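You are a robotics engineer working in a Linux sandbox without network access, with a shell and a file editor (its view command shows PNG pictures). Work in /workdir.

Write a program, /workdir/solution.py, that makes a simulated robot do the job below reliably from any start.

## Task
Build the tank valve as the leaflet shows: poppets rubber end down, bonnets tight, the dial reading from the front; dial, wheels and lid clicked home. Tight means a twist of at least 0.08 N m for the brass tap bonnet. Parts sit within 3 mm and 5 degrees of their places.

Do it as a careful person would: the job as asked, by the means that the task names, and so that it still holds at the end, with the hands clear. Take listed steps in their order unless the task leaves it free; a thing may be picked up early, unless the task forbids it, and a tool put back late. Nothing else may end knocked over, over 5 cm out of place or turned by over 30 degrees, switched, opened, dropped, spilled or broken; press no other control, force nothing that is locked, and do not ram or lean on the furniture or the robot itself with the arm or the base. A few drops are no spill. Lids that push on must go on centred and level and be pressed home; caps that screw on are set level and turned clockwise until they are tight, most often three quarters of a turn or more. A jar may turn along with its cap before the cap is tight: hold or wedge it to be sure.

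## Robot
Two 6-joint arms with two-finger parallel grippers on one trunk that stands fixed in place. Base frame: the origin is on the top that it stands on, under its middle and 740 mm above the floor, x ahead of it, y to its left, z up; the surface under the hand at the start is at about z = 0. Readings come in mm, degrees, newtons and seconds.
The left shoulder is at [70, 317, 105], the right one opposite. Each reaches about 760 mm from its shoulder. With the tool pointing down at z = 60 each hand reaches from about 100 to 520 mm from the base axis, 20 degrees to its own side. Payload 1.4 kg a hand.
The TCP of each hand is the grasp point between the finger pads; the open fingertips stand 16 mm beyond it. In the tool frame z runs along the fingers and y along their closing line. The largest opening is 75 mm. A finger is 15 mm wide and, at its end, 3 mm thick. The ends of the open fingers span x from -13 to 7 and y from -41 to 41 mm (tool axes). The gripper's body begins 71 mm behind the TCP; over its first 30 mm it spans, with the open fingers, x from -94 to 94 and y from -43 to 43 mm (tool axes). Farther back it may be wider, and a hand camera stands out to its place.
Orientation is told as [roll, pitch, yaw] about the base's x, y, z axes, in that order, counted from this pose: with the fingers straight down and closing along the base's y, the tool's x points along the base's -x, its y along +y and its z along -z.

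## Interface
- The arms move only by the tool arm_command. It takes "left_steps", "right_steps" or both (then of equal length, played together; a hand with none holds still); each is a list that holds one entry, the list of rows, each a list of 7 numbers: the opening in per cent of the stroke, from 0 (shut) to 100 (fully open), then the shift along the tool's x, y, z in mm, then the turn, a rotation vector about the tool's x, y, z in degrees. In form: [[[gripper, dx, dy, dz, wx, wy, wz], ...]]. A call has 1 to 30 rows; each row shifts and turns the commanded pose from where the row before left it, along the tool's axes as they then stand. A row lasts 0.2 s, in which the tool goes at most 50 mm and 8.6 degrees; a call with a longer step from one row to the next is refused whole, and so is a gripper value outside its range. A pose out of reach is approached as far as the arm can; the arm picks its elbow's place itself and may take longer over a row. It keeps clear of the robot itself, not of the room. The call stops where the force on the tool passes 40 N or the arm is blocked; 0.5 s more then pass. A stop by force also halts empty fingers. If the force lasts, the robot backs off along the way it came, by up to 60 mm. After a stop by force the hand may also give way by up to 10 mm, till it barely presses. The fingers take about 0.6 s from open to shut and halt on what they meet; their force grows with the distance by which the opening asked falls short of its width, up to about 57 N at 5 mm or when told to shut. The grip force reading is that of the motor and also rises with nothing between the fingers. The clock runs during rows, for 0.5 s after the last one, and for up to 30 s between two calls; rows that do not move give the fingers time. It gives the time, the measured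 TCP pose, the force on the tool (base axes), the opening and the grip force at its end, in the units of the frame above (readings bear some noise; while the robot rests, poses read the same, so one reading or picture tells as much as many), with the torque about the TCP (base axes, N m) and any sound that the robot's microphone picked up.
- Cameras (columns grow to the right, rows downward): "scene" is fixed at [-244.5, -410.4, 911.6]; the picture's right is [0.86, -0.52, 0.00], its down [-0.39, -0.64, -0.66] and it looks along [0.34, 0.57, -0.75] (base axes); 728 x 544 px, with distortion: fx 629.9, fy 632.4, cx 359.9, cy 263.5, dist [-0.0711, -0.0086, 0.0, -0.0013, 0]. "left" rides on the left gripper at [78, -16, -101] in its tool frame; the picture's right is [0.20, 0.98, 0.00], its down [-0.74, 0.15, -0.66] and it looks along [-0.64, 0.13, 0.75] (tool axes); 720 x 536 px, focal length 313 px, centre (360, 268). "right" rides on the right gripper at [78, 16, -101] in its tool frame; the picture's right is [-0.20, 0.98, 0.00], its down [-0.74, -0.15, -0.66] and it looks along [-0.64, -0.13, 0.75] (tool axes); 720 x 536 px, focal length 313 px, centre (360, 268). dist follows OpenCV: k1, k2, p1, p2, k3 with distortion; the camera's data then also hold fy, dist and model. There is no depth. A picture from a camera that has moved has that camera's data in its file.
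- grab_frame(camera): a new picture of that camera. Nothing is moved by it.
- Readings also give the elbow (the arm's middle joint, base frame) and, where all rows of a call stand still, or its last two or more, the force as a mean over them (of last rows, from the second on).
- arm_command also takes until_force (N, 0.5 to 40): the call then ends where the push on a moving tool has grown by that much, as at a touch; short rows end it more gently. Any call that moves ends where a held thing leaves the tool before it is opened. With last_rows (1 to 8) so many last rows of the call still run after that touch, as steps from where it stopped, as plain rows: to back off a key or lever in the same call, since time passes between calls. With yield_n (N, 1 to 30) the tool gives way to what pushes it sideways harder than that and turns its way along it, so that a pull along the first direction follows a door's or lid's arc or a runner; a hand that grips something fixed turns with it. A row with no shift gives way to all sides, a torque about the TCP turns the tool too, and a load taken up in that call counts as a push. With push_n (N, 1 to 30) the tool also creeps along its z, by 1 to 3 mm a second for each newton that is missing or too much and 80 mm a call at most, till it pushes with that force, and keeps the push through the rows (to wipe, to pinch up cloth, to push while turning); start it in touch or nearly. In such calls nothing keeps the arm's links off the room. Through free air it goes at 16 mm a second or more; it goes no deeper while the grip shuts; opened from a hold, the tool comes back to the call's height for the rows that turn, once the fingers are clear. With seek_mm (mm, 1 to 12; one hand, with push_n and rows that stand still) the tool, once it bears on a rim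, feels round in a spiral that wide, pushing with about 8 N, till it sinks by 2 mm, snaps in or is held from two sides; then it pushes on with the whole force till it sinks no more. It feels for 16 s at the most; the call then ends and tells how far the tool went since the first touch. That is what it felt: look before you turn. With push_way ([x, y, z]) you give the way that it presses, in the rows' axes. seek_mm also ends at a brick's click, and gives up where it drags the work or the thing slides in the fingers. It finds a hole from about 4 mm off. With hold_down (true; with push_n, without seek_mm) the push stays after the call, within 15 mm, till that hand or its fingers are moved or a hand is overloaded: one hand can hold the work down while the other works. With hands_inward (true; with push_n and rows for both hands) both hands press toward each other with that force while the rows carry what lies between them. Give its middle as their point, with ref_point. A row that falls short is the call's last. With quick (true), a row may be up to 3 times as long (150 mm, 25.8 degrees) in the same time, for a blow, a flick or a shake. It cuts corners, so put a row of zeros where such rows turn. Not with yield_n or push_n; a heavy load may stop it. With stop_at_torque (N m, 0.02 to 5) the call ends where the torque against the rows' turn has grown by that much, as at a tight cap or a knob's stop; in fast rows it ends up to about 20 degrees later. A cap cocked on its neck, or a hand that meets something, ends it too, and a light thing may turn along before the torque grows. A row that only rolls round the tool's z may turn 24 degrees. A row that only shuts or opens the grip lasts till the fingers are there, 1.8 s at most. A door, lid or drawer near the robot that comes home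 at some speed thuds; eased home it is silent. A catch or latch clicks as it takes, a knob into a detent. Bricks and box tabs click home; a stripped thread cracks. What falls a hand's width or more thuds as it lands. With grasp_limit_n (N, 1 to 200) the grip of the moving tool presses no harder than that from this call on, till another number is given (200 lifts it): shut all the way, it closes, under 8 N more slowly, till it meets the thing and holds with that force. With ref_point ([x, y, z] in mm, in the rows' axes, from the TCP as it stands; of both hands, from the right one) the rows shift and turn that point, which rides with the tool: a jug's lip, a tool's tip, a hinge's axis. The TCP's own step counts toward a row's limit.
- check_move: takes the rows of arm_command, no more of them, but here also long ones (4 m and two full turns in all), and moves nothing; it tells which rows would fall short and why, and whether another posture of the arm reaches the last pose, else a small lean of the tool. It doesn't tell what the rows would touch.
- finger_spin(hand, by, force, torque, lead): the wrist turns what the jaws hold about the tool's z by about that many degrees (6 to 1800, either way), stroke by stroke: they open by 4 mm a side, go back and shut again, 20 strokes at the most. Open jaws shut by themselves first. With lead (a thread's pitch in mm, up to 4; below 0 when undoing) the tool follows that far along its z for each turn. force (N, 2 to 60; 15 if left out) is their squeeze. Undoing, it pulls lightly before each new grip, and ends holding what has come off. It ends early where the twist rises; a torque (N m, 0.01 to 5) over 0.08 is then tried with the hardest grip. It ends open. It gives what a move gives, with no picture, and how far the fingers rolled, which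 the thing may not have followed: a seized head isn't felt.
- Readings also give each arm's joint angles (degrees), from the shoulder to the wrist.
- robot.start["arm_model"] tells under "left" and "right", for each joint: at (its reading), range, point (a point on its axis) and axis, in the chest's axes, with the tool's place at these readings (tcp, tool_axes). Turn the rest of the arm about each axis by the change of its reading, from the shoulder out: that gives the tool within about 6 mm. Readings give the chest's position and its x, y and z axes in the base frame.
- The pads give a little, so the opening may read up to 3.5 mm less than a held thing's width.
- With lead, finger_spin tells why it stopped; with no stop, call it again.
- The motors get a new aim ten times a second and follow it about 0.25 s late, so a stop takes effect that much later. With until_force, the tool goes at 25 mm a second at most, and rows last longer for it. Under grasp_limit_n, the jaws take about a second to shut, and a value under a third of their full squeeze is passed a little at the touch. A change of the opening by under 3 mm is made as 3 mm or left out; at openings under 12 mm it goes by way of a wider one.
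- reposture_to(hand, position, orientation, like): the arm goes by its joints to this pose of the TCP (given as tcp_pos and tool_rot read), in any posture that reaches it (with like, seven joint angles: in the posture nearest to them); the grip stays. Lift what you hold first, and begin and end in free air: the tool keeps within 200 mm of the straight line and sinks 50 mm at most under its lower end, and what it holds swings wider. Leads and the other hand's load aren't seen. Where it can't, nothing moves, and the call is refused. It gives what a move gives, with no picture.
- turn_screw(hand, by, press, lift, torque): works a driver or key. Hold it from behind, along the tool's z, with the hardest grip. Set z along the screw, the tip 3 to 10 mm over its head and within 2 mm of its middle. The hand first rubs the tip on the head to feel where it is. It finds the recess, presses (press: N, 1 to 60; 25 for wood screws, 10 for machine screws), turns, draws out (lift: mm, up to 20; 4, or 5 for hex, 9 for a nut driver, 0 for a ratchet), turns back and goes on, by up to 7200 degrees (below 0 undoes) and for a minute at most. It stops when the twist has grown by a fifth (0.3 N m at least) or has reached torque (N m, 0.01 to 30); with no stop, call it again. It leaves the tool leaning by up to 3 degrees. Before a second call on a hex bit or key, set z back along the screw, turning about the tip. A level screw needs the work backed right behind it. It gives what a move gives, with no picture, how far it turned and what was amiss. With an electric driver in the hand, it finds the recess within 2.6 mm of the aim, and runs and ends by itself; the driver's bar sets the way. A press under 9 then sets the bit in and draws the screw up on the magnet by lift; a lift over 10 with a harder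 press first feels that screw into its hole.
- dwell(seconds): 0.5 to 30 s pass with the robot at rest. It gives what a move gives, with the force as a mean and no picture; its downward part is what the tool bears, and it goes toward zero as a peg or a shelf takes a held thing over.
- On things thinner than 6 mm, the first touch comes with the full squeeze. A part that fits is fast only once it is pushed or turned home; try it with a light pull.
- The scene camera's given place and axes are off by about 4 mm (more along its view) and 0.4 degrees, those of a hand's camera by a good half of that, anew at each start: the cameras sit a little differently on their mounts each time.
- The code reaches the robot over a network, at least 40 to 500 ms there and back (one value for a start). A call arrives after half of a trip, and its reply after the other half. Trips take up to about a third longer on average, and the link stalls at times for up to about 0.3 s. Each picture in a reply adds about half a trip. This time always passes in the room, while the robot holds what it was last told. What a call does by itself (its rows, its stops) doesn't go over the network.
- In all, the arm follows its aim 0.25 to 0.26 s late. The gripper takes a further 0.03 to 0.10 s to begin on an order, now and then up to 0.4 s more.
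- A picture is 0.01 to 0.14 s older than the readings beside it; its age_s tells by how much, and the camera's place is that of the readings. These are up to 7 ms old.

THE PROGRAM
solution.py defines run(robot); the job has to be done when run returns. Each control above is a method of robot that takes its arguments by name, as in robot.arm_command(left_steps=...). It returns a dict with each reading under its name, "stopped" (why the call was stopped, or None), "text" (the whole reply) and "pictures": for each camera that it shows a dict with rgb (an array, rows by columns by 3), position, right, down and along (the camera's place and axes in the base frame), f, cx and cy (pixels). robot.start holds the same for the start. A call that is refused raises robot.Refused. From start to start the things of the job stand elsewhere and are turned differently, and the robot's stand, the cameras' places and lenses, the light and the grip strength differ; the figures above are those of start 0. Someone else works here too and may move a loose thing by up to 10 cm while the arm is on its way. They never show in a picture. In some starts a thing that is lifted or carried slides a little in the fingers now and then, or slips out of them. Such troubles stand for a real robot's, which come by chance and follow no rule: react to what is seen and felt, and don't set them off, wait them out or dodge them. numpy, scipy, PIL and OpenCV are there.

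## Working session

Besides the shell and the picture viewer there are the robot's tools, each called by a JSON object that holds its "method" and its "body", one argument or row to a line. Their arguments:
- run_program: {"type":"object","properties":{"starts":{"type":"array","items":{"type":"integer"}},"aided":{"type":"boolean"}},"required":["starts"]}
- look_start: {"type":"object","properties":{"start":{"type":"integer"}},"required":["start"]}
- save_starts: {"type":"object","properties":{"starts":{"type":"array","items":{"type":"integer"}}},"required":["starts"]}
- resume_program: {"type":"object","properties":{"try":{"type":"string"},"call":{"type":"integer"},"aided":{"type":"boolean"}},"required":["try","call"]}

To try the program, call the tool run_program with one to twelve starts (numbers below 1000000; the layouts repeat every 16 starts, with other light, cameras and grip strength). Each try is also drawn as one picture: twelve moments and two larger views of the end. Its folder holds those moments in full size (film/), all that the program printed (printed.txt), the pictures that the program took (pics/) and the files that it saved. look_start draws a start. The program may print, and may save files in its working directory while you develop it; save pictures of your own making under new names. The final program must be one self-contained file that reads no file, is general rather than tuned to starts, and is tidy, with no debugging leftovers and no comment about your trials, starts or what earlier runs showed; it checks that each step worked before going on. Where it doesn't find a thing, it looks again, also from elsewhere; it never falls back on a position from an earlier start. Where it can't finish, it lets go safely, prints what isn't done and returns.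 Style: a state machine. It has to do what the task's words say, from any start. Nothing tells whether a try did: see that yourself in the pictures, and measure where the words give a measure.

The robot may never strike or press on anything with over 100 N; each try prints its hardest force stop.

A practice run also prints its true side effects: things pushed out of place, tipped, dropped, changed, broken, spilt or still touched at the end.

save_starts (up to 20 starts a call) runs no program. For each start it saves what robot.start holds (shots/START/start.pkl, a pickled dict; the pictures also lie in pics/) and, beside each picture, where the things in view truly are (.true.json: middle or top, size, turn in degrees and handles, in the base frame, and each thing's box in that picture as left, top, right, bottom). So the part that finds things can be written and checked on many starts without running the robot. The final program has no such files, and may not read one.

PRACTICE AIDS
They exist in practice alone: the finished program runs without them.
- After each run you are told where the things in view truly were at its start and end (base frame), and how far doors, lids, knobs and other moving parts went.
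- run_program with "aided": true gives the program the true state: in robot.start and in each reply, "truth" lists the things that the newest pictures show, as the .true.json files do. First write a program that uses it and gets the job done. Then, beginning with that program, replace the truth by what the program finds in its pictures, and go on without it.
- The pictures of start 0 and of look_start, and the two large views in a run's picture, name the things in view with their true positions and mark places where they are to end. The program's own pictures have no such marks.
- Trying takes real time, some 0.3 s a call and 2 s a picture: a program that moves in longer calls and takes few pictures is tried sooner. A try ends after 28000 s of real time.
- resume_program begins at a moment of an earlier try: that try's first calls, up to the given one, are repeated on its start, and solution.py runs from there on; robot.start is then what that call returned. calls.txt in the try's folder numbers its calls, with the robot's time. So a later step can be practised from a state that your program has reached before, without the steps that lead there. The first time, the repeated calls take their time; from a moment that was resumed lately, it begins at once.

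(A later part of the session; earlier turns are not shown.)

```bash
cd /workdir && cat src/c_parts.py src/d_vision.py
```

```text
# --------------------------------------------------------------------------------------
# The valve and its parts. A part's frame has its origin under its middle as it stands.
# The valve's x points from its front to its back, its y to the left.
# --------------------------------------------------------------------------------------

TANK_TOP, WELL_TOP, TAP_TOP, HOUSING_HEIGHT = 40.0, 73.0, 77.0, 76.0
WELL = (-22.0, 0.0)
LEFT_TAP, RIGHT_TAP = (14.0, 27.0), (14.0, -27.0)
WALL_MIDDLE = 66.7      # of the housing, from its centre
POPPET_HOLES, POPPET_HOLE_FLOOR = (-20.0, 20.0), 10.0


@dataclass(eq=False)
class Grip:
    spot: np.ndarray    # the tool's axes at the middle of the pinch, in the part's frame
    bite: float         # how far the fingertips reach beyond the spot
    width: float
    cost: float

    @property
    def tool(self):
        return self.spot @ pose((0, 0, self.bite - FINGERTIP))


def pinches(spot, width, yaws, bites=(4.0,), lean=60, cost=0.0):
    """Grips with a level closing line, turned about the part's z and tilted about that line."""
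    return [Grip(pose(spot, rot_z(yaw) @ rot_y(tilt) @ DOWNWARD), bite, width,
                 cost + 3 * rank + min(abs(tilt), 60) ** 2 / 400)
            for yaw in yaws for tilt in np.arange(-lean, lean + 1, 7.5) for rank, bite in enumerate(bites)]


def on_side(radius, length):
    return pose((0, 0, radius), rot_y(90)) @ pose((0, 0, -length / 2))


def upside_down(height):
    return pose((0, 0, height), rot_y(180))


@dataclass(eq=False)
class Kind:
    name: str
    paint: str
    shape: Shape
    period: float = 360.0       # its outline repeats after this turn about its z; 0 if it is round
    grips: list = field(default_factory=list)
    tumbles: tuple = ()         # how else than upright it can lie on the bench
    squeeze: float = 30.0

    @property
    def rests(self):
        return (np.eye(4), *self.tumbles)


@dataclass(eq=False)
class Thing:
    kind: Kind
    pose: np.ndarray
    seated: bool = False
    doubt: float = 0.0      # how far it may be from that pose

    @property
    def middle(self):
        return carry(self.pose, self.kind.shape.middle)


VALVE = Kind("valve", "red", Shape(
    [bar(100.6, 1.7, 19.6, drawn="low high"), bar(100.5, 19.6, 36.75, top=95.9, drawn="high"),
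     box(-50, 50, -50, 50, TANK_TOP, 44.8, drawn="low high"),
     Solid(square(50, 44.8), square(47.5, 48), drawn="high"),
     bar(44, 48, 61), bar(16.9, 61, WELL_TOP, *WELL)]
    + [bar(12.4, 61, TAP_TOP, *tap) for tap in (LEFT_TAP, RIGHT_TAP)]
    + [box(25, 42, y - 6, y + 6, 63, 75, drawn="") for _, y in (LEFT_TAP, RIGHT_TAP)]
    + [bar(4.1, 48, 51.2, x, y, drawn="high") for x in (-39, 39) for y in (-39, 39)]
    + [box(-16, 16, -126, 126, 0, 10, drawn="")],
    [closed(circle(10.1, WELL_TOP, *WELL))]
    + [closed(circle(8.1, TAP_TOP, *tap)) for tap in (LEFT_TAP, RIGHT_TAP)]))

LEAFLET = Kind("leaflet", "white", Shape(
    [Solid(rectangle(-96, 96, -210, 210, 0), rectangle(38, 40, -210, 210, 265), drawn="")],
    [closed(np.array([(-96, -210, 0), (-96, 210, 0), (38, 210, 265), (38, -210, 265)], float))]
    + [np.array([(-96, y, 0), (96, y, 0)], float) for y in (-210, 210)]))

STAND = Kind("robot's stand", "black", Shape(
    [bar(60, 0, 110), bar(32, 110, 560), bar(120, 560, 760, 20)]
    + [solid for y in (-300, 300) for solid in (box(26, 100, y - 101, y + 101, 0, 6), bar(45, 6, 125, 65, y))]))

BLOCK = Kind("drilled block", "brown", Shape(
    [box(-39.8, 39.8, -25.85, 25.85, 0.2, 21.85)], [closed(circle(7, 21.85, x)) for x in POPPET_HOLES]), 180)

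POPPET = Kind("poppet", "steel", Shape(
    [bar(5.85, 0.5, 2, drawn="low", paint="black"), bar(5.9, 2, 26.75, paint="mirror"),
     bar(5.9, 26.75, 27.65, top=5, drawn="high")]),
    0, pinches((0, 0, 22), 12, range(0, 360, 15), (4, 0), 120), (on_side(6, 28),), 20)

BONNET = Kind("bonnet", "brass", Shape(
    [bar(7.8, 0.7, 6.65, drawn="low sides"),
     Solid(ring(12.6, 6.65, corners=6, phase=30), ring(12.6, 18.2, corners=6, phase=30)),
     bar(10.1, 18.2, 21, drawn="high"), bar(4.6, 21, 30.6, drawn="low sides", paint="mirror"),
     bar(4.6, 30.6, 31.7, top=3.8, drawn="high", paint="steel")]),
    60, pinches((0, 0, 13.5), 22, range(30, 360, 60)) + pinches((0, 0, 13), 25, (0, 180), (4, 1), 120, 10),
    (on_side(11, 32),))

ROTOR = Kind("rotor", "black", Shape([bar(9.95, 0.5, 19.7), bar(2.85, 0.4, 19.8, drawn="low high", paint="gleam")]),
             0, pinches((0, 0, 15), 20, range(0, 360, 15), (4, 1), 150), (on_side(10, 20),), 20)

DIAL = Kind("dial", "black", Shape(
    [bar(17.7, 0, 13.4, drawn="low sides"), bar(17.7, 13.4, 14.9, top=16.2, drawn="high"),
     bar(16, 14, 14.95, drawn="", paint="white")]),
    0, pinches((0, 0, 9), 36, range(0, 360, 15), (4, 1), 150), (on_side(18, 15), upside_down(15)))

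WHEEL_SHAPE = Shape([bar(15.7, 6, 15.9, drawn=""), bar(8, 0, 6, drawn="low sides")],
                    [closed(fluted(17, z, 1.2)) for z in (6, 14.5)])
RED_WHEEL, GREEN_WHEEL = (
    Kind(colour + " wheel", colour, WHEEL_SHAPE, 30, pinches((0, 0, 11), 33, range(0, 360, 15), (4, 1), 150),
         (on_side(16.5, 22), upside_down(16))) for colour in ("red", "green"))


def housing_shape(outer=68.3, inner=65.3, top=75.3, floor=2.7, hole=50.6, slot=15.65, sill=37.3):
    solids = []
    for frame in (flat(0, 0), flat(0, 0, 0, 180)):
        solids += [solid.moved(frame) for solid in (
            box(inner, outer, -outer, outer, 0, top, ""), box(-slot, slot, inner, outer, 0, sill, ""),
            box(-outer, -slot, inner, outer, 0, top, ""), box(slot, outer, inner, outer, 0, top, ""),
            box(hole, inner, -inner, inner, 0, floor, ""), box(-inner, inner, hole, inner, 0, floor, ""))]
    lines = [closed(square(*loop)) for loop in ((outer, 0), (inner, floor), (hole, floor), (hole, 0))]
    for half, bottom in ((outer, 0), (inner, floor)):
        rim = [(-half, top), (-slot, top), (-slot, sill), (slot, sill), (slot, top), (half, top)]
        for side in (-half, half):
            lines += [np.array([(x, side, z) for x, z in leg]) for leg in zip(rim, rim[1:])]
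            lines += [np.array([(side, -half, top), (side, half, top)])]
            lines += [np.array([(x, side, bottom), (x, side, top)]) for x in (-half, half)]
    return Shape(solids, lines)


HOUSING = Kind("housing", "yellow", housing_shape(), 180, [
    grip for side in (-WALL_MIDDLE, WALL_MIDDLE) for grip in
    pinches((side, 0, 60), 3, (90, 270), (8,))
    + pinches((-38, side, 60), 3, (0, 180), (8,), cost=4) + pinches((38, side, 60), 3, (0, 180), (8,), cost=4)],
    squeeze=57)


def stub_shape(faces=(-16.25, -13, -9.5, -6.2), half=19.9, web=15, top=37.7, end=15.25):
    """A plate with a groove round it, and a tube that points along x."""
    axis = pose((0, 0, 20), rot_y(90))
    solids = [box(*faces[:2], -half, half, 0, top, ""), box(*faces[1:3], -web, web, 4, top, ""),
              box(*faces[2:], -half, half, 0, top, ""), bar(12.8, faces[3], end, drawn="high sides").moved(axis),
              box(faces[3], 5.8, -3, 3, 0, 7.6)]
    side = [(faces[0], half), (faces[1], half), (faces[1], web), (faces[2], web), (faces[2], half), (faces[3], half)]
    rim = closed(np.array([(x, y, top) for x, y in side] + [(x, -y, top) for x, y in side[::-1]]))
    lines = [rim[i:i + 2] for i in range(len(rim) - 1)]
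    lines += [np.array([(x, y, 0), (x, y, top)]) for x in faces for y in (-half, half)]
    lines += [np.array([(x, -half, 0), (x, half, 0)]) for x in faces[::3]]
    return Shape(solids, lines + [carry(axis, closed(circle(9.7, x))) for x in (faces[0], end)])


STUB = Kind("hose stub", "black", stub_shape(), 360,
            pinches((-11.2, 0, 31.5), 40, (0, 180), lean=120) + pinches((-0.5, 0, 30), 31.5, (90, 270), (5,), cost=3)
            + pinches((4, 0, 20), 26, (0, 180), (5,), 120, 5),
            (pose((0, 0, 16.25), rot_y(-90)) @ pose((0, 0, -19)),))

LID = Kind("lid", "yellow", Shape(
    [box(-68.2, 68.2, -68.2, 68.2, 6, 10.4, "high", "clear"), box(-64, 64, -64, 64, 0, 6, "", "clear"),
     bar(18.1, 9, 26.9, drawn="")]
    + [box(63.3, 68, -68, 68, 9, 10.3, "", "steel").moved(flat(0, 0, 0, yaw)) for yaw in range(0, 360, 90)],
    [closed(line) for line in (square(63.05, 10.4), fluted(19, 9.3, 0.75, 15), fluted(19, 24.85, 0.75, 15),
                               fluted(17, 27, 0.75, 15))]),
    90, pinches((0, 0, 20), 37, range(0, 360, 30), (5, 2)), squeeze=57)

LOOSE_THINGS = {HOUSING: 1, LID: 1, BLOCK: 1, DIAL: 1, RED_WHEEL: 1, GREEN_WHEEL: 1,
                BONNET: 2, STUB: 2, ROTOR: 1, POPPET: 2}


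@dataclass(eq=False)
class Step:
    """One part's way into its place. Heights are those of the part's origin over the bench."""
    title: str
    kind: Kind
    place: tuple        # in the valve's frame
    clear: float        # from this height it goes straight down
    mouth: float        # here it meets what it goes into
    release: float      # down to here the fingers lead it
    home: float
    yaws: tuple = tuple(range(0, 360, 15))
    base: Kind = VALVE  # what it is lined up with
    press: float = 0.0  # the force that clicks it home

    def seat(self, base, height, yaw=0.0):
        """A pose straight over the place, given the pose of the base."""
        return base @ flat(*self.place, height - TANK_TOP * (self.base is HOUSING), yaw)


HOUSING_TOP = TANK_TOP + HOUSING_HEIGHT
SIDES = (("left", LEFT_TAP, 1), ("right", RIGHT_TAP, -1))
LEAFLET_STEPS = (
    [Step(name + " poppet", POPPET, tap, 100, TAP_TOP, 62, 62) for name, tap, _ in SIDES]
    + [Step(name + " bonnet", BONNET, tap, 110, 90, TAP_TOP, 72) for name, tap, _ in SIDES]
    + [Step("rotor", ROTOR, WELL, 103, WELL_TOP, 65, 61.7),
       Step("dial", DIAL, WELL, 108, 82, 75.5, 74.3, (0,), press=30),
       Step("red wheel", RED_WHEEL, LEFT_TAP, 122, 104, 95, 93, press=30),
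       Step("green wheel", GREEN_WHEEL, RIGHT_TAP, 122, 104, 95, 93, press=30),
       Step("housing", HOUSING, (0, 0), 122, 48, TANK_TOP, TANK_TOP, (0, 180))]
    + [Step(name + " hose stub", STUB, (0, sign * (WALL_MIDDLE + 11.25)), 132, HOUSING_TOP, 82, 78,
            (90 * sign,), HOUSING) for name, _, sign in SIDES]
    + [Step("lid", LID, (0, 0), 134, HOUSING_TOP, 111, 109.3, (0, 90, 180, 270), HOUSING, 30)])

# --------------------------------------------------------------------------------------
# Pictures, and fitting a shape's edges to them.
# --------------------------------------------------------------------------------------

class View:
    """A picture with its lens, the camera's pose, and the things that block the sight."""

    def __init__(self, picture):
        self.rgb = np.asarray(picture["rgb"])
        self.image = cv2.GaussianBlur(self.rgb.astype(np.float32), (0, 0), 0.6)
        self.focal = np.array([picture["f"], picture.get("fy", picture["f"])], float)
        self.centre = np.array([picture["cx"], picture["cy"]], float)
        self.bend = np.asarray(picture.get("dist", np.zeros(5)), float)
        left, _, right = np.linalg.svd(np.c_[picture["right"], picture["down"], picture["along"]])
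        self.camera = pose(picture["position"], left @ right)
        self.joints = None      # of the arm that took it
        self.hand = []          # what blocks the sight: (shape, pose in the camera's frame, margin)
        self.screens = []       # the same for things on the bench
        self.maps = {}
        self.tones = None       # its colours as against those of the bench

    def pixels(self, points):
        """Where points given in the camera's frame fall."""
        plane = points[..., :2] / np.maximum(points[..., 2:], 1.0)
        if self.bend.any():
            k1, k2, p1, p2, k3 = self.bend
            x, y = plane[..., 0], plane[..., 1]
            r2 = np.minimum(x * x + y * y, 1.5)
            gain = 1 + r2 * (k1 + r2 * (k2 + r2 * k3))
            plane = np.stack([x * gain + 2 * p1 * x * y + p2 * (r2 + 2 * x * x),
                              y * gain + p1 * (r2 + 2 * y * y) + 2 * p2 * x * y], axis=-1)
        return plane * self.focal + self.centre

    def project(self, points):
        return self.pixels(carry(inverse(self.camera), points))

    def rays(self, pixels):
        matrix = np.array([[self.focal[0], 0, self.centre[0]],
                           [0, self.focal[1], self.centre[1]], [0, 0, 1]])
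        plane = cv2.undistortPoints(np.reshape(pixels, (-1, 1, 2)).astype(float), matrix, self.bend)
        return np.c_[plane[:, 0], np.ones(len(plane))] @ self.camera[:3, :3].T

    def on_level(self, pixels, height):
        """Where the pixels' rays meet the level plane at a height."""
        rays, eye = self.rays(pixels), self.camera[:3, 3]
        return eye + rays * (height - eye[2]) / np.minimum(rays[:, 2:], -1e-3)

    def inside(self, pixels, border=3):
        size = np.array(self.rgb.shape[1::-1])
        return ((pixels >= border) & (pixels <= size - 1 - border)).all(axis=-1)

    def shows(self, points):
        """Which points, given in the camera's frame, are in the picture and not blocked."""
        clear = self.inside(self.pixels(points)) & (points[:, 2] > 20)
        for shape, frame, margin in self.hand + self.screens:
            local = inverse(frame)
            clear[clear] = ~shape.hides(carry(local, points[clear]), local[:3, 3], margin)
        return clear

    def sample(self, pixels, image=None):
        image = self.image if image is None else image
        grid = pixels.reshape(len(pixels), -1, 2).astype(np.float32)
        values = cv2.remap(image, grid, None, cv2.INTER_LINEAR, borderMode=cv2.BORDER_REPLICATE)
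        return values.reshape(pixels.shape[:-1] + image.shape[2:])

    def outline(self, shape, placed, gap=3.0):
        """The edge points of a shape (placed in the camera's frame), their pixels and normals."""
        eye = inverse(placed)[:3, 3]
        scale = norm(eye - shape.middle) / self.focal[0]
        points, directions = shape.edges(eye, gap * scale)
        seen = self.shows(carry(placed, points))
        points, directions = points[seen], directions[seen]
        pixels = self.pixels(carry(placed, points))
        along = self.pixels(carry(placed, points + 0.1 * scale * directions)) - pixels
        keep = np.linalg.norm(along, axis=1) > 0.03
        return points[keep], pixels[keep], unit(along[keep]) @ np.array([[0, 1], [-1, 0]])

    def nearest_edges(self, pixels, normals, reach):
        """How far along each normal the likeliest edge lies, and its contrast."""
        offsets = np.arange(-reach - 1.5, reach + 1.6, 0.5)
        sideways = normals @ np.array([[0, 1], [-1, 0]])
        grid = (pixels[:, None, None] + offsets[:, None, None] * normals[:, None, None]
                + np.array([-1.4, 0, 1.4])[:, None] * sideways[:, None, None])
        profile = self.sample(grid).mean(axis=2)
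        slope = np.linalg.norm(profile[:, 2:] - profile[:, :-2], axis=2)
        contrast = slope / np.sqrt(profile[:, 1:-1].mean(axis=2) + 15)
        before, here, after = slope[:, :-2], slope[:, 1:-1], slope[:, 2:]
        offsets, contrast = offsets[2:-2], contrast[:, 1:-1]
        merit = np.where((here >= before) & (here > after), contrast, 0)
        merit = np.minimum(merit, 3.0) * np.exp(-0.5 * (offsets / (0.7 * reach)) ** 2)
        best = (np.arange(len(pixels)), merit.argmax(axis=1))
        bend = np.minimum(before[best] - 2 * here[best] + after[best], -1e-6)
        fine = np.clip(0.25 * (before[best] - after[best]) / bend, -0.25, 0.25)
        return offsets[best[1]] + fine, np.where(merit[best] > 0, contrast[best], 0)


@dataclass
class Fit:
    pose: np.ndarray
    quality: float              # share of the outline that has an edge on it
    points: int
    information: np.ndarray     # about a step in the shape's own frame, from the edges alone


def fit_shape(shape, start, sights, slack, reaches=(8, 5, 3, 2, 1.5), gap=3.0):
    """Move a shape from a first pose until its edges lie on those in the pictures.

    sights: pairs of a view and its camera's pose. slack: how far the pose may be expected
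    to be from the first one, as six numbers in the shape's frame or as their covariance.
    """
    slack = np.asarray(slack, float)
    prior = np.diag(slack ** -2.0) if slack.ndim == 1 else np.linalg.inv(slack)
    current = start
    for reach in reaches:
        slopes, misses, contrasts = [], [], []
        for view, camera in sights:
            placed = inverse(camera) @ current
            points, pixels, normals = view.outline(shape, placed, gap)
            if len(points) < 4:
                continue
            miss, contrast = view.nearest_edges(pixels, normals, reach)
            slopes.append(np.stack([
                np.sum((view.pixels(carry(placed @ from_step(step), points)) - pixels) * normals, 1)
                for step in 0.01 * np.eye(6)], axis=1) / 0.01)
            misses.append(miss)
            contrasts.append(contrast)
        if sum(map(len, misses)) < 12:
            return Fit(start, 0.0, 0, np.zeros((6, 6)))
        slope, miss, contrast = np.vstack(slopes), np.concatenate(misses), np.concatenate(contrasts)
        trust = np.clip((contrast - 0.2) / 0.8, 0, 1) / 0.9 ** 2
        step, away = np.zeros(6), to_step(inverse(start) @ current)
        for width in np.linspace(1.0, 0.3, 6) * reach:
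            weight = trust / (1 + ((miss - slope @ step) / width) ** 2) ** 2
            information = slope.T @ (slope * weight[:, None])
            step = np.linalg.solve(information + prior, slope.T @ (weight * miss) - prior @ away)
        current = current @ from_step(step)
    on_edge = np.clip((contrast - 0.2) / 0.4, 0, 1) * np.exp(-0.5 * ((miss - slope @ step) / 0.8) ** 2)
    return Fit(current, float(on_edge.mean()), len(miss), information)


def edge_maps(view, spread):
    """For eight directions of the normal: how clear an edge lies near each pixel."""
    if spread not in view.maps:
        image = cv2.GaussianBlur(view.image, (0, 0), 0.7)
        scale = 1 / np.sqrt(image.mean(axis=2) + 15)
        dx, dy = (cv2.Sobel(image, cv2.CV_32F, *order, scale=0.125) for order in ((1, 0), (0, 1)))
        xx, xy, yy = (np.sum(a * b, axis=2) * scale ** 2 for a, b in ((dx, dx), (dx, dy), (dy, dy)))
        strength = np.clip((np.sqrt(xx + yy) - 0.12) / 0.6, 0, 1)
        kernel = cv2.getStructuringElement(cv2.MORPH_ELLIPSE, (2 * spread + 1,) * 2)
        maps = []
        for angle in np.arange(8) * np.pi / 8:
            c, s = math.cos(angle), math.sin(angle)
            share = (c * c * xx + 2 * c * s * xy + s * s * yy) / (xx + yy + 1e-9)
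            plain = cv2.dilate((strength * share ** 3).astype(np.float32), kernel)
            maps.append(cv2.GaussianBlur(plain, (0, 0), 0.5 * spread + 0.3))
        view.maps[spread] = np.array(maps)
    return view.maps[spread]


def search_shape(view, shape, poses, shifts, keep=3, spread=2):
    """Try a shape at the poses, each with every shift, and return the best few as (score, pose)."""
    maps, to_camera, found = edge_maps(view, spread), inverse(view.camera), []
    height, width = maps.shape[1:]
    moves = shifts @ to_camera[:3, :3].T
    for start in poses:
        points, _, normals = view.outline(shape, to_camera @ start, gap=5.0)
        if len(points) < 10:
            continue
        thin = slice(None, None, 1 + len(points) // 200)
        points, normals = points[thin], normals[thin]
        bins = np.round(np.arctan2(normals[:, 1], normals[:, 0]) * 8 / np.pi).astype(int) % 8
        pixels = np.round(view.pixels(carry(to_camera @ start, points) + moves[:, None])).astype(int)
        scores = maps[bins, np.clip(pixels[..., 1], 0, height - 1),
                      np.clip(pixels[..., 0], 0, width - 1)].mean(axis=1)
        found.append((float(scores.max()), shifted(start, shifts[scores.argmax()])))
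    return sorted(found, key=lambda item: -item[0])[:keep]


def level_shifts(reach, step, heights=(0.0,)):
    span = np.arange(-(reach // step), reach // step + 1) * step
    return np.array([(x, y, z) for x in span for y in span for z in heights
                     if math.hypot(x, y) <= reach + 1e-6], float)
```

```bash
cd /workdir && cat src/e_robot.py src/f_arm.py
```

```text
# --------------------------------------------------------------------------------------
# The robot's build. side is +1 for the right arm and -1 for the left one. Joint angles are
# rows of six; most functions take many rows at once.
# --------------------------------------------------------------------------------------

JOINT_LOW = np.array([-148.0, -88, 2, -88, 2, -118])
JOINT_HIGH = np.array([173.0, 118, 175, 88, 178, 118])
HOME = np.array([0.0, 25, 73, 82, 90, 0])
UPPER_ARM, FOREARM, FOREARM_RISE, WRIST_LINK = 264.0, 245.0, 60.0, 74.0
SHOULDER = np.array([20.0, 0.0, 105.0])
WRIST_TO_TOOL = pose(rotation=rot_y(90)) @ pose((44.0, 0.0, 166.3))
STROKE = 75.0

# Sections of a finger: z in the tool's frame, x of its back edge, and its thickness.
FINGER = np.array([(16, -7, 3), (-12, -28, 8), (-35, -52, 17), (-55, -75, 25.5), (-71, -92, 26)])
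FINGER_FRONT = 6.5
# The edges of the right hand's shut fingers that its camera sees: outer outline, inner back edge.
FINGER_EDGES = {
    -1: ([(6.28, -2.64, 13.12), (6.31, -6.54, -11.27), (6.37, -22.6, -50.12), (5.44, -23.43, -68.53)],
         [(-6.78, 0.66, 14.82), (-50.16, -2.11, -33.59)]),
    1: ([(5.59, 3.99, 12.46), (6.43, 8.01, -13.4), (6.26, 25.44, -54.92), (6.3, 25.35, -62.9)],
        [(1.79, -0.97, 11.15), (-65.59, 3.54, -44.4)])}


def hinges(axis, angles):
    """Poses that turn about one of the axes."""
    angles = np.radians(angles)
    frames = np.tile(np.eye(4), (len(angles), 1, 1))
    i, j = (axis + 1) % 3, (axis + 2) % 3
    frames[:, i, i] = frames[:, j, j] = np.cos(angles)
    frames[:, j, i] = np.sin(angles)
    frames[:, i, j] = -frames[:, j, i]
    return frames


def foot(side):
    return pose((60.0, -300.0 * side, 0.0))


def links(side, joints):
    """The poses of upper arm, forearm, wrist link, roll motor and tool."""
    q = np.atleast_2d(joints).T
    upper = foot(side) @ hinges(2, side * q[0]) @ pose(SHOULDER) @ hinges(1, q[1])
    fore = upper @ pose((0, 0, UPPER_ARM)) @ hinges(1, q[2] - 90)
    wrist = fore @ pose((FOREARM, 0, FOREARM_RISE)) @ hinges(1, q[3])
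    motor = wrist @ pose((WRIST_LINK, 0, 0)) @ hinges(2, side * (90 - q[4]))
    return upper, fore, wrist, motor, motor @ hinges(0, side * q[5]) @ WRIST_TO_TOOL


def solve_joints(side, tools):
    """The joint angles that give the tool's poses; NaN where the arm is too short."""
    wrist = inverse(foot(side)) @ np.reshape(tools, (-1, 4, 4)) @ inverse(WRIST_TO_TOOL)
    swing = np.degrees(np.arctan2(wrist[:, 1, 3], wrist[:, 0, 3]))
    m = pose(-SHOULDER) @ hinges(2, -swing) @ wrist
    pitch = np.arctan2(-m[:, 2, 0], m[:, 0, 0])
    out, up = m[:, 0, 3] - WRIST_LINK * np.cos(pitch), m[:, 2, 3] + WRIST_LINK * np.sin(pitch)
    span, lower = np.hypot(out, up), math.hypot(FOREARM, FOREARM_RISE)
    with np.errstate(invalid="ignore"):
        lean = np.arctan2(out, up) - np.arccos((UPPER_ARM ** 2 + span ** 2 - lower ** 2)
                                               / (2 * UPPER_ARM * span))
        bend = math.atan2(FOREARM_RISE, FOREARM) + np.arccos(
            (span ** 2 - UPPER_ARM ** 2 - lower ** 2) / (2 * UPPER_ARM * lower))
    sway, roll = np.arcsin(np.clip(m[:, 1, 0], -1, 1)), np.arctan2(-m[:, 1, 2], m[:, 1, 1])
    return np.c_[side * swing, np.degrees(np.c_[lean, bend, pitch + np.pi / 2 - lean - bend,
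                                                np.pi / 2 - side * sway, side * roll])]


def sag(joints):
    """By how much the joints give under the arm's weight, beyond what their motors tell."""
    q = np.radians(np.atleast_2d(joints).T)
    pitch, none = q[1] + q[2] + q[3] - np.pi / 2, np.zeros_like(q[0])
    return np.c_[none, 0.3 * np.sin(q[1]), none, 0.56 * np.cos(pitch),
                 0.53 * np.sin(pitch) * np.cos(q[4]), none]


def joint_room(joints):
    """How far the joints are from their nearest limit."""
    return np.nan_to_num(np.minimum(joints - JOINT_LOW, JOINT_HIGH - joints).min(axis=-1), nan=-90)


def camera_mount(side):
    along, right = unit([-0.6435, -0.1325 * side, 0.754]), np.array([-0.2035 * side, 0.979, 0])
    right = unit(right - along * (along @ right))
    return pose((78, 16 * side, -101), np.c_[right, np.cross(along, right), along])


def finger_edges(side, width):
    lines = [(np.array(line) + (0, sign * width / 2, 0)) * (1, side, 1)
             for sign, pair in FINGER_EDGES.items() for line in pair]
    legs = [line[i:i + 2] for line in lines for i in range(len(line) - 1)]
    return Shape([box(-1, 1, -1, 1, -21, -20, drawn="")], legs)


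@functools.lru_cache(maxsize=None)
def gripper_shape(width):
    """What the gripper hides from its camera."""
    solids = [box(-92, 12, -66, 66, -101, -71)]
    for sign in (-1, 1):
        cuts = [rectangle(back, FINGER_FRONT, sign * width / 2, sign * (width / 2 + thickness), z)
                for z, back, thickness in FINGER]
        solids += [Solid(*pair) for pair in zip(cuts, cuts[1:])]
    return Shape(solids)


@functools.lru_cache(maxsize=None)
def gripper_balls(side, width):
    """Balls (x, y, z, radius) that fill the gripper, in the tool's frame."""
    balls = []
    for z in (14.5, 8, 1, -7, -15, -25, -37, -52, -66):
        back, thickness = (np.interp(-z, -FINGER[:, 0], FINGER[:, k]) for k in (1, 2))
        radius = thickness / 2
        count = math.ceil((FINGER_FRONT - back - thickness) / max(5, 1.3 * radius)) + 1
        balls += [(x, sign * (width / 2 + radius), z, radius) for sign in (-1, 1)
                  for x in np.linspace(back + radius, FINGER_FRONT - radius, count)]
    balls += [(-87, y, -60, 7) for y in np.linspace(-43, 43, 7)]
    balls += [(x, y, -86, 16) for x in (-78, -55, -30, -6) for y in (-30, 0, 30)]
    balls += [(-44, 0, z, 33) for z in (-115, -145, -170)]
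    balls += [(x, 0.2 * x * side, -109, 6) for x in (0, 15, 30, 45, 60)]
    cube = [(x, y, z) for x in (-6, 6) for y in (-6, 6) for z in (-18, -6)]
    balls += [(*point, 8) for point in carry(camera_mount(side), cube)]
    return np.array(balls, float)


LINK_BALLS = [np.array(balls, float) for balls in (
    [(0, 0, z, 45) for z in range(0, 265, 53)],
    [(x, 0, FOREARM_RISE, 38) for x in range(20, 246, 45)],
    [(35, 0, 0, 36), (WRIST_LINK, 0, 68, 42)],
    [(0, 0, 0, 36)])]


def place_balls(frames, balls):
    """The balls carried by each of the frames: an array of frames by balls by four."""
    centres = balls[:, :3] @ frames[:, :3, :3].transpose(0, 2, 1) + frames[:, None, :3, 3]
    return np.concatenate([centres, np.broadcast_to(balls[:, 3:], centres.shape[:2] + (1,))], axis=2)


# --------------------------------------------------------------------------------------
# One arm: its calls to the robot, and the errors of its readings.
# --------------------------------------------------------------------------------------

class Setback(Exception):
    """A step did not go as planned."""


@dataclass
class Load:
    thing: Thing
    grip: Grip
    pose: np.ndarray    # in the tool's frame
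    width: float        # what the opening read when it was taken


class Arm:
    """Poses are true ones unless they are called readings. joints are what the motors tell."""

    def __init__(self, robot, name):
        self.robot, self.name = robot, name
        self.side = 1 if name == "right" else -1
        self.clicked = False    # whether a click was heard since this was last cleared
        self.note(robot.start)
        self.opening = STROKE
        self.offsets, self.mount, self.stand = np.zeros(6), camera_mount(self.side), np.eye(4)
        self.sightings = []     # of the valve: joints, the camera in the valve's frame, weights
        self.tcp_seen = None    # in the camera's frame
        self.load = None

    def note(self, reply):
        rotation = Rotation.from_euler("xyz", reply[self.name + "_tool_rot"], degrees=True)
        self.reading = pose(reply[self.name + "_tcp_pos"], rotation.as_matrix() @ DOWNWARD)
        self.joints = np.delete(np.array(reply[self.name + "_joint angles"], float), 2)
        finer = solve_joints(self.side, self.reading)[0]
        if np.abs(finer - self.joints).max() < 1:
            self.joints = finer
        self.width = float(reply[self.name + "_grip_width"])
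        self.force = np.array(reply[self.name + "_contact_force"], float)
        self.told = reply.get("text", "")
        self.clicked |= "snap" in self.told or "click" in self.told

    def frames(self, joints):
        joints = joints + self.offsets
        return [self.stand @ frame for frame in links(self.side, joints + sag(joints))]

    def joints_for(self, tools):
        joints = solve_joints(self.side, inverse(self.stand) @ np.asarray(tools))
        return joints - sag(joints) - self.offsets

    @property
    def tool(self):
        return self.frames(self.joints)[-1][0]

    @property
    def camera(self):
        return self.tool @ self.mount

    @property
    def slipped(self):
        return self.width < self.load.width - max(2.0, 0.2 * self.load.width)

    def look(self):
        view = View(self.robot.grab_frame(camera=self.name)["pictures"][self.name])
        view.camera, view.joints = self.camera, self.joints
        if self.load:
            self.load.thing.pose = self.tool @ self.load.pose
        view.hand = [(gripper_shape(round(self.width)), inverse(self.mount), 1.5)]
        return view

    # Calibration ----------------------------------------------------------------------

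    def find_fingers(self):
        """See where the camera sits on the hand, from the outline of the open fingers."""
        view, nominal = self.look(), camera_mount(self.side)
        view.camera, view.hand = nominal, []
        shape = finger_edges(self.side, self.width)
        depths = [pose(nominal[:3, 2] * depth) for depth in range(-9, 10, 2)]
        (_, start), = search_shape(view, shape, depths, level_shifts(6, 0.6) @ nominal[:3, :3].T, 1)
        fit = fit_shape(shape, start, [(view, nominal)], [5, 5, 5, .1, .1, .1], (4, 3, 2, 1.5))
        if fit.quality > 0.55:
            self.tcp_seen = carry(inverse(nominal), fit.pose[:3, 3])
        return self.tcp_seen is not None

    def assume(self, errors, tilt):
        """Take on errors of the joints' zeros, the camera's mount and the foot. The foot's shift
        is told by the error that it leaves at the home pose, where the readings are about true."""
        self.offsets, self.mount = errors[:6], camera_mount(self.side) @ from_step(errors[6:12])
        self.stand = pose(rotation=turn(np.r_[tilt + errors[15:17], 0]))
        home = links(self.side, HOME)[-1][0, :3, 3] + errors[12:15]
        self.stand = shifted(self.stand, home - self.frames(HOME)[-1][0, :3, 3])

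    def misses(self, valve):
        """What the arm's errors leave unexplained of all that its camera saw, in spreads."""
        found = [] if self.tcp_seen is None else (inverse(self.mount)[:3, 3] - self.tcp_seen) / 0.25
        if not self.sightings:
            return found
        joints, seen, weights = map(np.array, zip(*self.sightings))
        off = seen @ np.linalg.inv(self.frames(joints)[-1] @ self.mount) @ valve
        steps = np.c_[off[:, :3, 3], Rotation.from_matrix(off[:, :3, :3]).as_rotvec(degrees=True)]
        return np.r_[found, np.einsum("nij,nj->ni", weights, steps).ravel()]

    # Moves ----------------------------------------------------------------------------

    def send(self, readings, **options):
        """Command the poses, one a row. Returns why the robot stopped early, if it did."""
        rows = [[100 * self.opening / STROKE] + to_step(inverse(before) @ after).round(3).tolist()
                for before, after in zip([self.reading] + readings, readings)]
        for part in np.array_split(rows, math.ceil(len(rows) / 30)):
            reply = self.robot.arm_command(**{self.name + "_steps": [part.tolist()]}, **options)
            self.note(reply)
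            if reply["stopped"]:
                break
        if self.load and self.slipped:
            raise Setback(f"the {self.load.thing.kind.name} has slipped out of the fingers")
        return reply["stopped"]

    def follow(self, waypoints):
        """Go through rows of joint angles, evenly in between, and ease in and out."""
        path = joint_path([self.joints, *waypoints], 1.0)
        tools = links(self.side, path)[-1]
        turns = np.einsum("nij,nij->n", tools[1:, :3, :3], tools[:-1, :3, :3])
        effort = np.maximum(np.linalg.norm(np.diff(tools[:, :3, 3], axis=0), axis=1) / 40,
                            np.degrees(np.arccos(np.clip((turns - 1) / 2, -1, 1))) / 7.5)
        effort = np.r_[0, np.cumsum(effort + 1e-6)]
        paces = np.r_[0.4, 0.7, np.ones(max(0, math.ceil(effort[-1] - 1.9))), 0.55, 0.25]
        marks = np.cumsum(paces) / paces.sum() * effort[-1]
        rows = np.stack([np.interp(marks, effort, column) for column in path.T], axis=1)
        return self.send(list(links(self.side, rows)[-1]))

    def reaches(self, tool):
        return joint_room(self.joints_for(tool))[0] > 0

    def glide(self, tool, pace=15.0, **options):
        """Go straight to a pose, by so many mm a row."""
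        if not self.reaches(tool):
            raise Setback(f"the {self.name} arm cannot reach that pose")
        step = to_step(inverse(self.reading) @ links(self.side, self.joints_for(tool))[-1][0])
        count = max(1, math.ceil(max(norm(step[:3]) / pace, norm(step[3:]) / 5)))
        return self.send([self.reading @ from_step(step * k / count) for k in range(1, count + 1)],
                         **options)

    def settle(self, tool, point, within, tries=5):
        """Correct the hand's pose until a point of it is where it would be with the tool at that pose."""
        for _ in range(tries):
            if norm((carry(tool, point) - carry(self.tool, point)) * (1, 1, 0.3)) < within:
                break
            self.glide(tool)

    def rise(self, height, pace=8.0):
        """Go straight up, as far as the arm reaches."""
        while height > 3 and not self.reaches(raised(self.tool, height)):
            height -= 3
        if height > 3:
            self.glide(raised(self.tool, height), pace)

    def set_fingers(self, opening, **options):
        self.opening = float(np.clip(opening, 0, STROKE))
        return self.send([self.reading] * 3, **options)

    def relax(self):
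        """Give way to the force on the hand, so that it does not spring when it lets go."""
        for _ in range(3):
            if norm(self.force) > 4.5:
                self.glide(shifted(self.tool, self.force / 2.5), 3)

    def press(self, force):
        """Press straight down with a force and ease off again."""
        self.glide(raised(self.tool, -10 - force * 0.7), 2.5, until_force=force)
        self.relax()

    def spin(self, angle, torque, lead):
        """Screw down what is between the fingers. Returns whether the torque was reached."""
        self.note(self.robot.finger_spin(hand=self.name, by=angle, force=20, torque=torque, lead=lead))
        self.opening = self.width
        return "rose to the torque" in self.told


class Calibration:
    """The errors of both arms and the valve's place, as all sights of the valve show them."""

    ARM_SPREAD = [1.5, 1.5, 1.5, 4, 3, 4, 2, 2, 4, .3, .3, .3, 1.5, 1.5, 1.5, .25, .25]
    SPREAD = np.array([12, 12, 1.5, 1, 1.2] + 2 * ARM_SPREAD)      # valve, tilt, arms

    def __init__(self, arms, valve):
        self.arms, self.valve, self.first_pose = arms, valve, valve.pose
        self.errors = np.zeros(len(self.SPREAD))

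    def misses(self, errors):
        self.valve.pose = self.first_pose @ flat(errors[0], errors[1], 0, errors[2])
        for arm, own in zip(self.arms, errors[5:].reshape(2, -1)):
            arm.assume(own, errors[3:5])
        return np.concatenate([errors / self.SPREAD] + [arm.misses(self.valve.pose) for arm in self.arms])

    def add(self, arm, view, fit):
        spread = np.linalg.inv(fit.information + 1e-4 * np.eye(6)) + np.diag([.2] * 3 + [.01] * 3)
        arm.sightings.append((view.joints, inverse(fit.pose) @ view.camera,
                              np.linalg.cholesky(np.linalg.inv(spread)).T))
        self.errors = least_squares(self.misses, self.errors, loss="soft_l1", f_scale=2.0,
                                    x_scale=self.SPREAD, ftol=1e-3).x
        self.misses(self.errors)


def joint_path(waypoints, spacing):
    """Rows of joint angles along straight legs, at most a spacing apart."""
    legs = [np.linspace(a, b, math.ceil(np.abs(b - a).max() / spacing) + 1)[1:]
            for a, b in zip(waypoints, waypoints[1:])]
    return np.vstack([waypoints[0], *legs, waypoints[-1]])
```

```bash
cd /workdir && cat src/g_bench.py src/h_find.py
```

```text
# --------------------------------------------------------------------------------------
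# What stands on the bench, and ways for the arms that keep clear of it.
# --------------------------------------------------------------------------------------

PARKED = np.array([0.0, -20, 58, 80, 90, 0])
TALLEST_PART, SMALL_PART = 80.0, 45.0
WALL_BEHIND_VALVE = 440.0
FAR = 60.0      # gaps wider than this are not told apart


def ball_gaps(balls, others):
    """For each row of balls, the least gap to the others (one set, or a set for each row)."""
    spans = np.linalg.norm(balls[:, :, None, :3] - others[..., None, :, :3], axis=-1)
    return (spans - balls[:, :, None, 3] - others[..., None, :, 3]).min(axis=(1, 2))


class Bench:
    def __init__(self, arms):
        self.arms = arms
        self.things = [Thing(STAND, np.eye(4), seated=True)]
        self.valve = None
        self.ground = []        # places where things have stood
        self.dice = np.random.default_rng(0)

    def find(self, kind, seated=False):
        return [thing for thing in self.things if thing.kind is kind and thing.seated == seated]

    def missing(self):
        return [kind for kind, count in LOOSE_THINGS.items()
                if sum(thing.kind is kind for thing in self.things) < count]

    @property
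    def unseen_height(self):
        """Up to here things may stand that are not known."""
        return TALLEST_PART if HOUSING in self.missing() else SMALL_PART

    def base(self, step):
        return self.find(step.base, seated=True)[0]

    def within(self, points):
        """Which points lie where loose things can be: before the wall, and not behind the leaflet."""
        inside = carry(inverse(self.valve.pose), points)[..., 0] < WALL_BEHIND_VALVE - 20
        for leaflet in self.find(LEAFLET, seated=True):
            x, y, _ = np.moveaxis(carry(inverse(leaflet.pose), points), -1, 0)
            inside &= (x < -95) | (np.abs(y) > 205)
        return inside

    def free_spots(self, thing, count=14):
        """Places with room for a thing, within the stretch of bench that things were seen on."""
        anchors = [self.valve.pose[:2, 3]] + [foot(arm.side)[:2, 3] for arm in self.arms]
        outline = ConvexHull(np.array(self.ground + anchors)).equations
        spots = np.array([(x, y, 20.0) for x in range(120, 520, 30) for y in range(-510, 511, 30)])
        spots = spots[(spots[:, :2] @ outline[:, :2].T + outline[:, 2]).max(axis=1) < 0]
        room = np.min([other.kind.shape.distance(carry(inverse(other.pose), spots))
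                       for other in self.things if other is not thing], axis=0)
        room -= norm(thing.kind.shape.size[:2]) / 2
        found = []
        for index in np.argsort(-room):
            if room[index] > 20 and all(norm(spots[index, :2] - spot) > 65 for spot in found):
                found.append(spots[index, :2])
        return found[:count]

    def gaps(self, balls, skip=()):
        """For each row of balls, the least gap to the things and to the wall."""
        centres, radii = balls[..., :3].reshape(-1, 3), balls[..., 3].ravel()
        gaps = np.full(len(centres), FAR)
        if self.valve:
            gaps = np.minimum(gaps, WALL_BEHIND_VALVE - radii
                              - carry(inverse(self.valve.pose), centres)[:, 0])
        for thing in self.things:
            if thing in skip:
                continue
            shape, local = thing.kind.shape, carry(inverse(thing.pose), centres)
            near = np.flatnonzero(shape.box_distance(local) - radii < np.minimum(gaps, FAR / 2))
            if len(near):
                gaps[near] = np.minimum(gaps[near], shape.distance(local[near]) - radii[near])
        return gaps.reshape(balls.shape[:-1]).min(axis=-1)

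    def room(self, arm, joints, width, skip=(), load=None, alone=False):
        """For each row of joint angles: the arm's gap to things, and its height over the bench.

        alone: reckon with the other arm parked, wherever it is now.
        """
        *body, tools = arm.frames(joints)
        hand = gripper_balls(arm.side, round(width))
        if load:
            shape, skip = load.thing.kind.shape, [load.thing]
            dots, _ = shape.dots(shape.radius / 3)
            hand = np.vstack([hand, np.c_[carry(load.pose, dots), np.full(len(dots), 2.0)]])
        hand = place_balls(tools, hand)
        body = [place_balls(frames, balls) for frames, balls in zip(body, LINK_BALLS)]
        moving = np.concatenate([hand] + body[1:], axis=1)
        coarse = moving[:, (moving[0, :, 3] > 7) | (np.arange(moving.shape[1]) % 5 == 0)]
        other = next(each for each in self.arms if each is not arm)
        *others, other_tool = other.frames(PARKED if alone else other.joints)
        other_hand = gripper_balls(other.side, round(other.width))
        standing = np.vstack([place_balls(f, balls)[0] for f, balls in zip(others, LINK_BALLS)]
                             + [place_balls(other_tool, other_hand[other_hand[:, 3] > 12][::2])[0]])
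        gaps = [self.gaps(moving, skip), ball_gaps(coarse, standing),
                ball_gaps(hand[:, hand[0, :, 3] > 7], body[0])]
        return np.min(gaps, axis=0), (moving[..., 2] - moving[..., 3]).min(axis=1)

    def risen(self, arm, joints, height):
        """Joint angles that lift the tool to a height, leaning outward as far as that takes."""
        tool = arm.frames(joints)[-1][0]
        if tool[2, 3] >= height:
            return joints
        outward = unit((tool[:3, 3] - foot(arm.side)[:3, 3]) * (1, 1, 0))
        options = arm.joints_for([
            pose(np.r_[tool[:2, 3], height] - outward * pull, turn(np.cross(outward, UP) * lean) @ tool[:3, :3])
            for lean in range(0, 70, 6) for pull in (0, 30, 70)])
        options = options[joint_room(options) > 3]
        return options[np.abs(options - joints).sum(axis=1).argmin()] if len(options) else joints

    def route(self, arm, goal):
        """Waypoints from where the arm is to the goal, with as much room as is to be had."""
        start, width = arm.joints, max(arm.width, arm.opening)
        routes = [[goal]]
        for height in (120, 160, 210, 270):
            first, last = self.risen(arm, start, height), self.risen(arm, goal, height)
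            routes += [[first, goal], [last, goal], [first, last, goal]]
        first, last = self.risen(arm, start, 200), self.risen(arm, goal, 200)
        for share in (0.3, 0.6, 1.0):
            fold = share * np.array([0, 1, 1, 1, 0.5, 0])
            routes.append([first, first + (PARKED - first) * fold, last + (PARKED - last) * fold, last, goal])
        wanted = 15 if len(arm.sightings) > 2 else 40
        best = (math.inf, None)
        for waypoints in sorted(routes, key=lambda route: route_length(start, route)):
            length = route_length(start, waypoints)
            if length >= best[0]:
                break
            gap, height = self.room(arm, joint_path([start, *waypoints], 2.5), width, load=arm.load)
            least = np.minimum(gap, height - self.unseen_height)
            if least.min() > min(wanted / 3, least[0] - 1.5, least[-1] - 1.5):
                cost = (length + np.sum(np.maximum(wanted - least, 0) ** 2) * 45 / wanted ** 2
                        + np.sum(np.maximum(1 - height / TALLEST_PART, 0)) * 25)
                best = min(best, (cost, waypoints), key=lambda item: item[0])
        return best[1]

    def travel(self, arm, goal):
        def short_by():
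            step = to_step(inverse(arm.tool) @ arm.frames(goal)[-1][0])
            return max(norm(step[:3]), 2 * norm(step[3:]))

        if short_by() < 5:
            return
        waypoints = self.route(arm, goal) if joint_room(goal) > 0 else None
        if waypoints is None:
            raise Setback(f"there is no clear way for the {arm.name} arm")
        stopped = arm.follow(waypoints)
        if stopped or short_by() > 15:
            raise Setback(f"the {arm.name} arm did not arrive ({stopped})")

    def vantages(self, arm, target, distances, count=1500, room=25.0, alone=False):
        """Rows of joint angles from which the camera looks down on a point, past the fingers."""
        draw = lambda low, high: self.dice.uniform(low, high, count)
        bearing = heading(target - foot(arm.side)[:3, 3])
        tools = (hinges(2, bearing + draw(-30, 30)) @ hinges(1, -draw(-15, 85))
                 @ hinges(0, draw(-40, 40)) @ hinges(2, draw(-115, 115)) @ pose(rotation=DOWNWARD))
        rays = unit(np.c_[draw(-0.15, 0.15), draw(-0.5, -0.38), np.ones(count)])
        spots = carry(arm.mount, rays * draw(*distances)[:, None])
        tools[:, :3, 3] = target - np.einsum("nij,nj->ni", tools[:, :3, :3], spots)
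        joints = arm.joints_for(tools)
        steep = unit((tools @ arm.mount)[:, :3, 3] - target)[:, 2] > 0.55
        joints = joints[steep & (joint_room(joints) > 6)][:120]
        if not len(joints):
            return joints
        gap, height = self.room(arm, joints, max(arm.width, arm.opening), alone=alone)
        return joints[(gap > room) & (height > self.unseen_height + room)]


def route_length(start, waypoints):
    legs = np.abs(np.diff([start, *waypoints], axis=0)) * (1.3, 1.3, 1, 0.7, 0.7, 0.7)
    return float(np.linalg.norm(legs, axis=1).sum())


# --------------------------------------------------------------------------------------
# Finding things in pictures.
# --------------------------------------------------------------------------------------

GOOD_FIT, POOR_FIT = 0.6, 0.4


def peaks(scores, count, apart_by):
    """The rows and columns of the highest values that lie some cells apart."""
    scores, found = scores.astype(np.float32), []
    for _ in range(count):
        row, column = np.unravel_index(scores.argmax(), scores.shape)
        found.append((row, column))
        cv2.circle(scores, (int(column), int(row)), apart_by, float(scores.min()), -1)
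    return found


def find_valve(view, leeway=(12, 12, 8, 1, 1, 6)):
    """The best fit of the valve: first its red tank, then all its edges."""
    cell = 8
    grid = np.stack(np.meshgrid(np.arange(-200, 900, cell), np.arange(-900, 900, cell), [35.0]), -1)[:, :, 0]
    pixels = view.project(grid)
    colour = np.log(view.sample(pixels) + 5)
    redness = np.clip((colour[..., 0] - colour[..., 1] - 1.5 * np.abs(colour[..., 1] - colour[..., 2] - 0.1)) / 0.5, 0, 1)
    redness *= view.inside(pixels)
    offsets = np.arange(-16, 17) * cell
    radius = np.hypot(*np.meshgrid(offsets, offsets))
    kernel = 1.0 * ((radius > 60) & (radius < 100)) - 0.7 * ((radius > 108) & (radius < 128))
    fits = []
    for spot in peaks(cv2.filter2D(redness.astype(np.float32), -1, kernel), 2, 15):
        poses = [flat(*grid[spot][:2], 0, yaw) for yaw in range(0, 360, 10)]
        for _, start in search_shape(view, VALVE.shape, poses, level_shifts(27, 3), keep=6, spread=1):
            fits.append(fit_shape(VALVE.shape, start, [(view, view.camera)], leeway, (3, 2, 1.5), 2.0))
    return max(fits, key=lambda fit: fit.quality, default=Fit(np.eye(4), 0.0, 0, np.zeros((6, 6))))


def find_leaflet(view, valve):
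    """The best fit of the leaflet, which stands behind the valve and faces it."""
    shifts = np.array([(x, y, 0) for x in range(-110, 111, 6) for y in range(-300, 301, 6)], float)
    poses = [valve @ flat(290, 0, 0, yaw) for yaw in np.arange(-40, 41, 2.5)]
    found = search_shape(view, LEAFLET.shape, poses, shifts @ valve[:3, :3].T, keep=4)
    fits = [fit_shape(LEAFLET.shape, start, [(view, view.camera)], (10, 10, 4, 0.7, 0.7, 3), (5, 3, 2))
            for _, start in found]
    return max(fits, key=lambda fit: fit.quality, default=Fit(np.eye(4), 0.0, 0, np.zeros((6, 6))))


def see_valve(view, shape, expected, search):
    """Fit the valve near where it is expected; if need be, search widely around there."""
    sight, leeway = [(view, view.camera)], (20, 20, 20, 6, 6, 6)
    fit = fit_shape(shape, expected, sight, leeway, (6, 4, 3, 2, 1.5))
    if search and fit.quality < 0.65:
        middle = carry(expected, (0, 0, 55))
        ray = middle - view.camera[:3, 3]
        poses = [pose(middle, turn(unit(ray) * roll)) @ pose(-middle) @ expected for roll in range(-9, 10, 3)]
        across = np.linalg.svd(ray[None])[2][[1, 2, 0]]
        shifts = level_shifts(0.2, 0.009, (-0.08, -0.04, 0, 0.04, 0.08)) @ across * norm(ray)
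        for _, start in search_shape(view, shape, poses, shifts, keep=3, spread=3):
            other = fit_shape(shape, start, sight, leeway, (8, 6, 4, 3, 2, 1.5))
            fit = max(fit, other, key=lambda each: each.quality)
    return fit


def read_dial(view, seen):
    """The dial's pose with its x toward the top of its scale, and how well the scale matched."""
    angles = np.arange(-180, 180, 2.0)
    points = carry(inverse(view.camera) @ seen, ring(11.5, 14.9, corners=len(angles), phase=-180))
    shown = view.shows(points)
    if shown.mean() < 0.6:
        return seen, 0.0
    colours = view.sample(view.pixels(points)[:, None])[:, 0]
    tint = np.log(colours[:, 0] + 10) - np.log(colours[:, 1] + 10)
    turns = np.arange(-180, 180, 0.5)
    at = wrap(angles[shown] - turns[:, None])
    scales = np.interp(at, (-92, -86, 51, 57, 86, 92), (0, -0.6, -0.6, 1, 1, 0))
    matches = unit(scales - scales.mean(axis=1, keepdims=True)) @ unit(tint[shown] - tint[shown].mean())
    if matches.max() < 0.8:
        return seen, 0.0
    return seen @ flat(0, 0, 0, turns[matches.argmax()]), float(matches.max())


def at_rest(kind, seen):
    """The pose nearest to a seen one in which a thing stands or lies level."""
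    rest = max(kind.rests, key=lambda rest: rest[2, :3] @ seen[2, :3])
    level = flat(0, 0, 0, yaw_of(seen @ inverse(rest))) @ rest
    shift = carry(seen, kind.shape.middle) - carry(level, kind.shape.middle)
    return shifted(level, shift * (1, 1, abs(shift[2]) > 5))


def nearest_turn(kind, seen, expected):
    """Of the poses that look like the seen one, that which is turned most like the expected one."""
    if kind is DIAL:
        return seen
    yaw = yaw_of(inverse(seen) @ expected)
    return seen @ flat(0, 0, 0, yaw - wrap(yaw, kind.period) if kind.period else yaw)


class Eyes:
    """Fits things to pictures, minding what else is known to stand in the way."""

    def __init__(self, bench):
        self.bench = bench

    def screen(self, view, thing):
        eye, to_camera = view.camera[:3, 3], inverse(view.camera)
        cone = lambda each: math.degrees(math.asin(min(1, (each.kind.shape.radius + 10) / norm(each.middle - eye))))
        view.screens = [(other.kind.shape, to_camera @ other.pose, 0.8) for other in self.bench.things
                        if other is not thing
                        and angle_between(other.middle - eye, thing.middle - eye) < cone(other) + cone(thing)]

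    def fit(self, thing, views, start, slack, reaches=(5, 3, 2, 1.5)):
        for view in views:
            self.screen(view, thing)
        fit = fit_shape(thing.kind.shape, start, [(view, view.camera) for view in views], slack, reaches,
                        gap=2.0 if thing.kind.shape.radius < 40 else 3.0)
        if thing.kind is DIAL:
            fit.pose = read_dial(views[-1], fit.pose)[0]
        return fit

    def fit_resting(self, thing, views, start, leeway=3.0):
        """Fit a thing that rests on something level."""
        middle = inverse(start) @ pose(carry(start, thing.kind.shape.middle))
        spin = 0.1 if thing.kind.period == 0 and abs(start[2, 2]) > 0.7 else 2 * leeway
        return self.fit(thing, views, start, slack_about(middle, (leeway, leeway, 1.0, 0.4, 0.4, spin)))

    def fit_seated(self, thing, view):
        """Fit a part where it was put in, unless it is seen clearly better higher up or lower down."""
        kind, leeway = thing.kind, (0.7, 0.7, 3, 2, 2, 4)
        turns = [thing.pose @ flat(0, 0, 0, yaw) for yaw in (range(0, kind.period, 6) if 0 < kind.period < 90 else [0])]
        self.screen(view, thing)
        best = (-1.0, None)
        for heights, odds in ((range(-2, 3), 1.0), (range(-6, 25), 0.9)):
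            for _, start in search_shape(view, kind.shape, turns, np.outer(heights, UP), keep=2):
                fit = self.fit(thing, [view], start, leeway)
                best = max(best, (odds * fit.quality, fit), key=lambda each: each[0])
        return best[1] or Fit(thing.pose, 0.0, 0, np.zeros((6, 6)))

    def check_load(self, arm, view):
        """See how the held thing sits in the fingers."""
        load = arm.load
        thing, tool, spot = load.thing, arm.tool, load.grip.spot
        fit = self.fit(thing, [view], thing.pose, slack_about(spot, (0.5, 0.5, 0.5, 0.5, 1.5, 0.5)))
        if fit.quality < GOOD_FIT or norm(carry(fit.pose, spot[:3, 3]) - carry(thing.pose, spot[:3, 3])) > 1:
            loose = slack_about(spot, (2, 0.7, 4, 1, 8, 1))
            slides = np.array([(x, 0, z) for x in range(-6, 7) for z in range(-4, 12)], float) @ tool[:3, :3].T
            poses = [thing.pose @ spot @ pose(rotation=rot_y(tilt)) @ inverse(spot) for tilt in range(-24, 25, 6)]
            starts = [fit.pose] + [start for _, start in search_shape(view, thing.kind.shape, poses, slides)]
            other = max((self.fit(thing, [view], start, loose) for start in starts), key=lambda each: each.quality)
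            fit = other if other.quality > fit.quality + 0.03 else fit
        if fit.quality > POOR_FIT:
            thing.pose, load.pose = fit.pose, inverse(tool) @ fit.pose
        return fit
```

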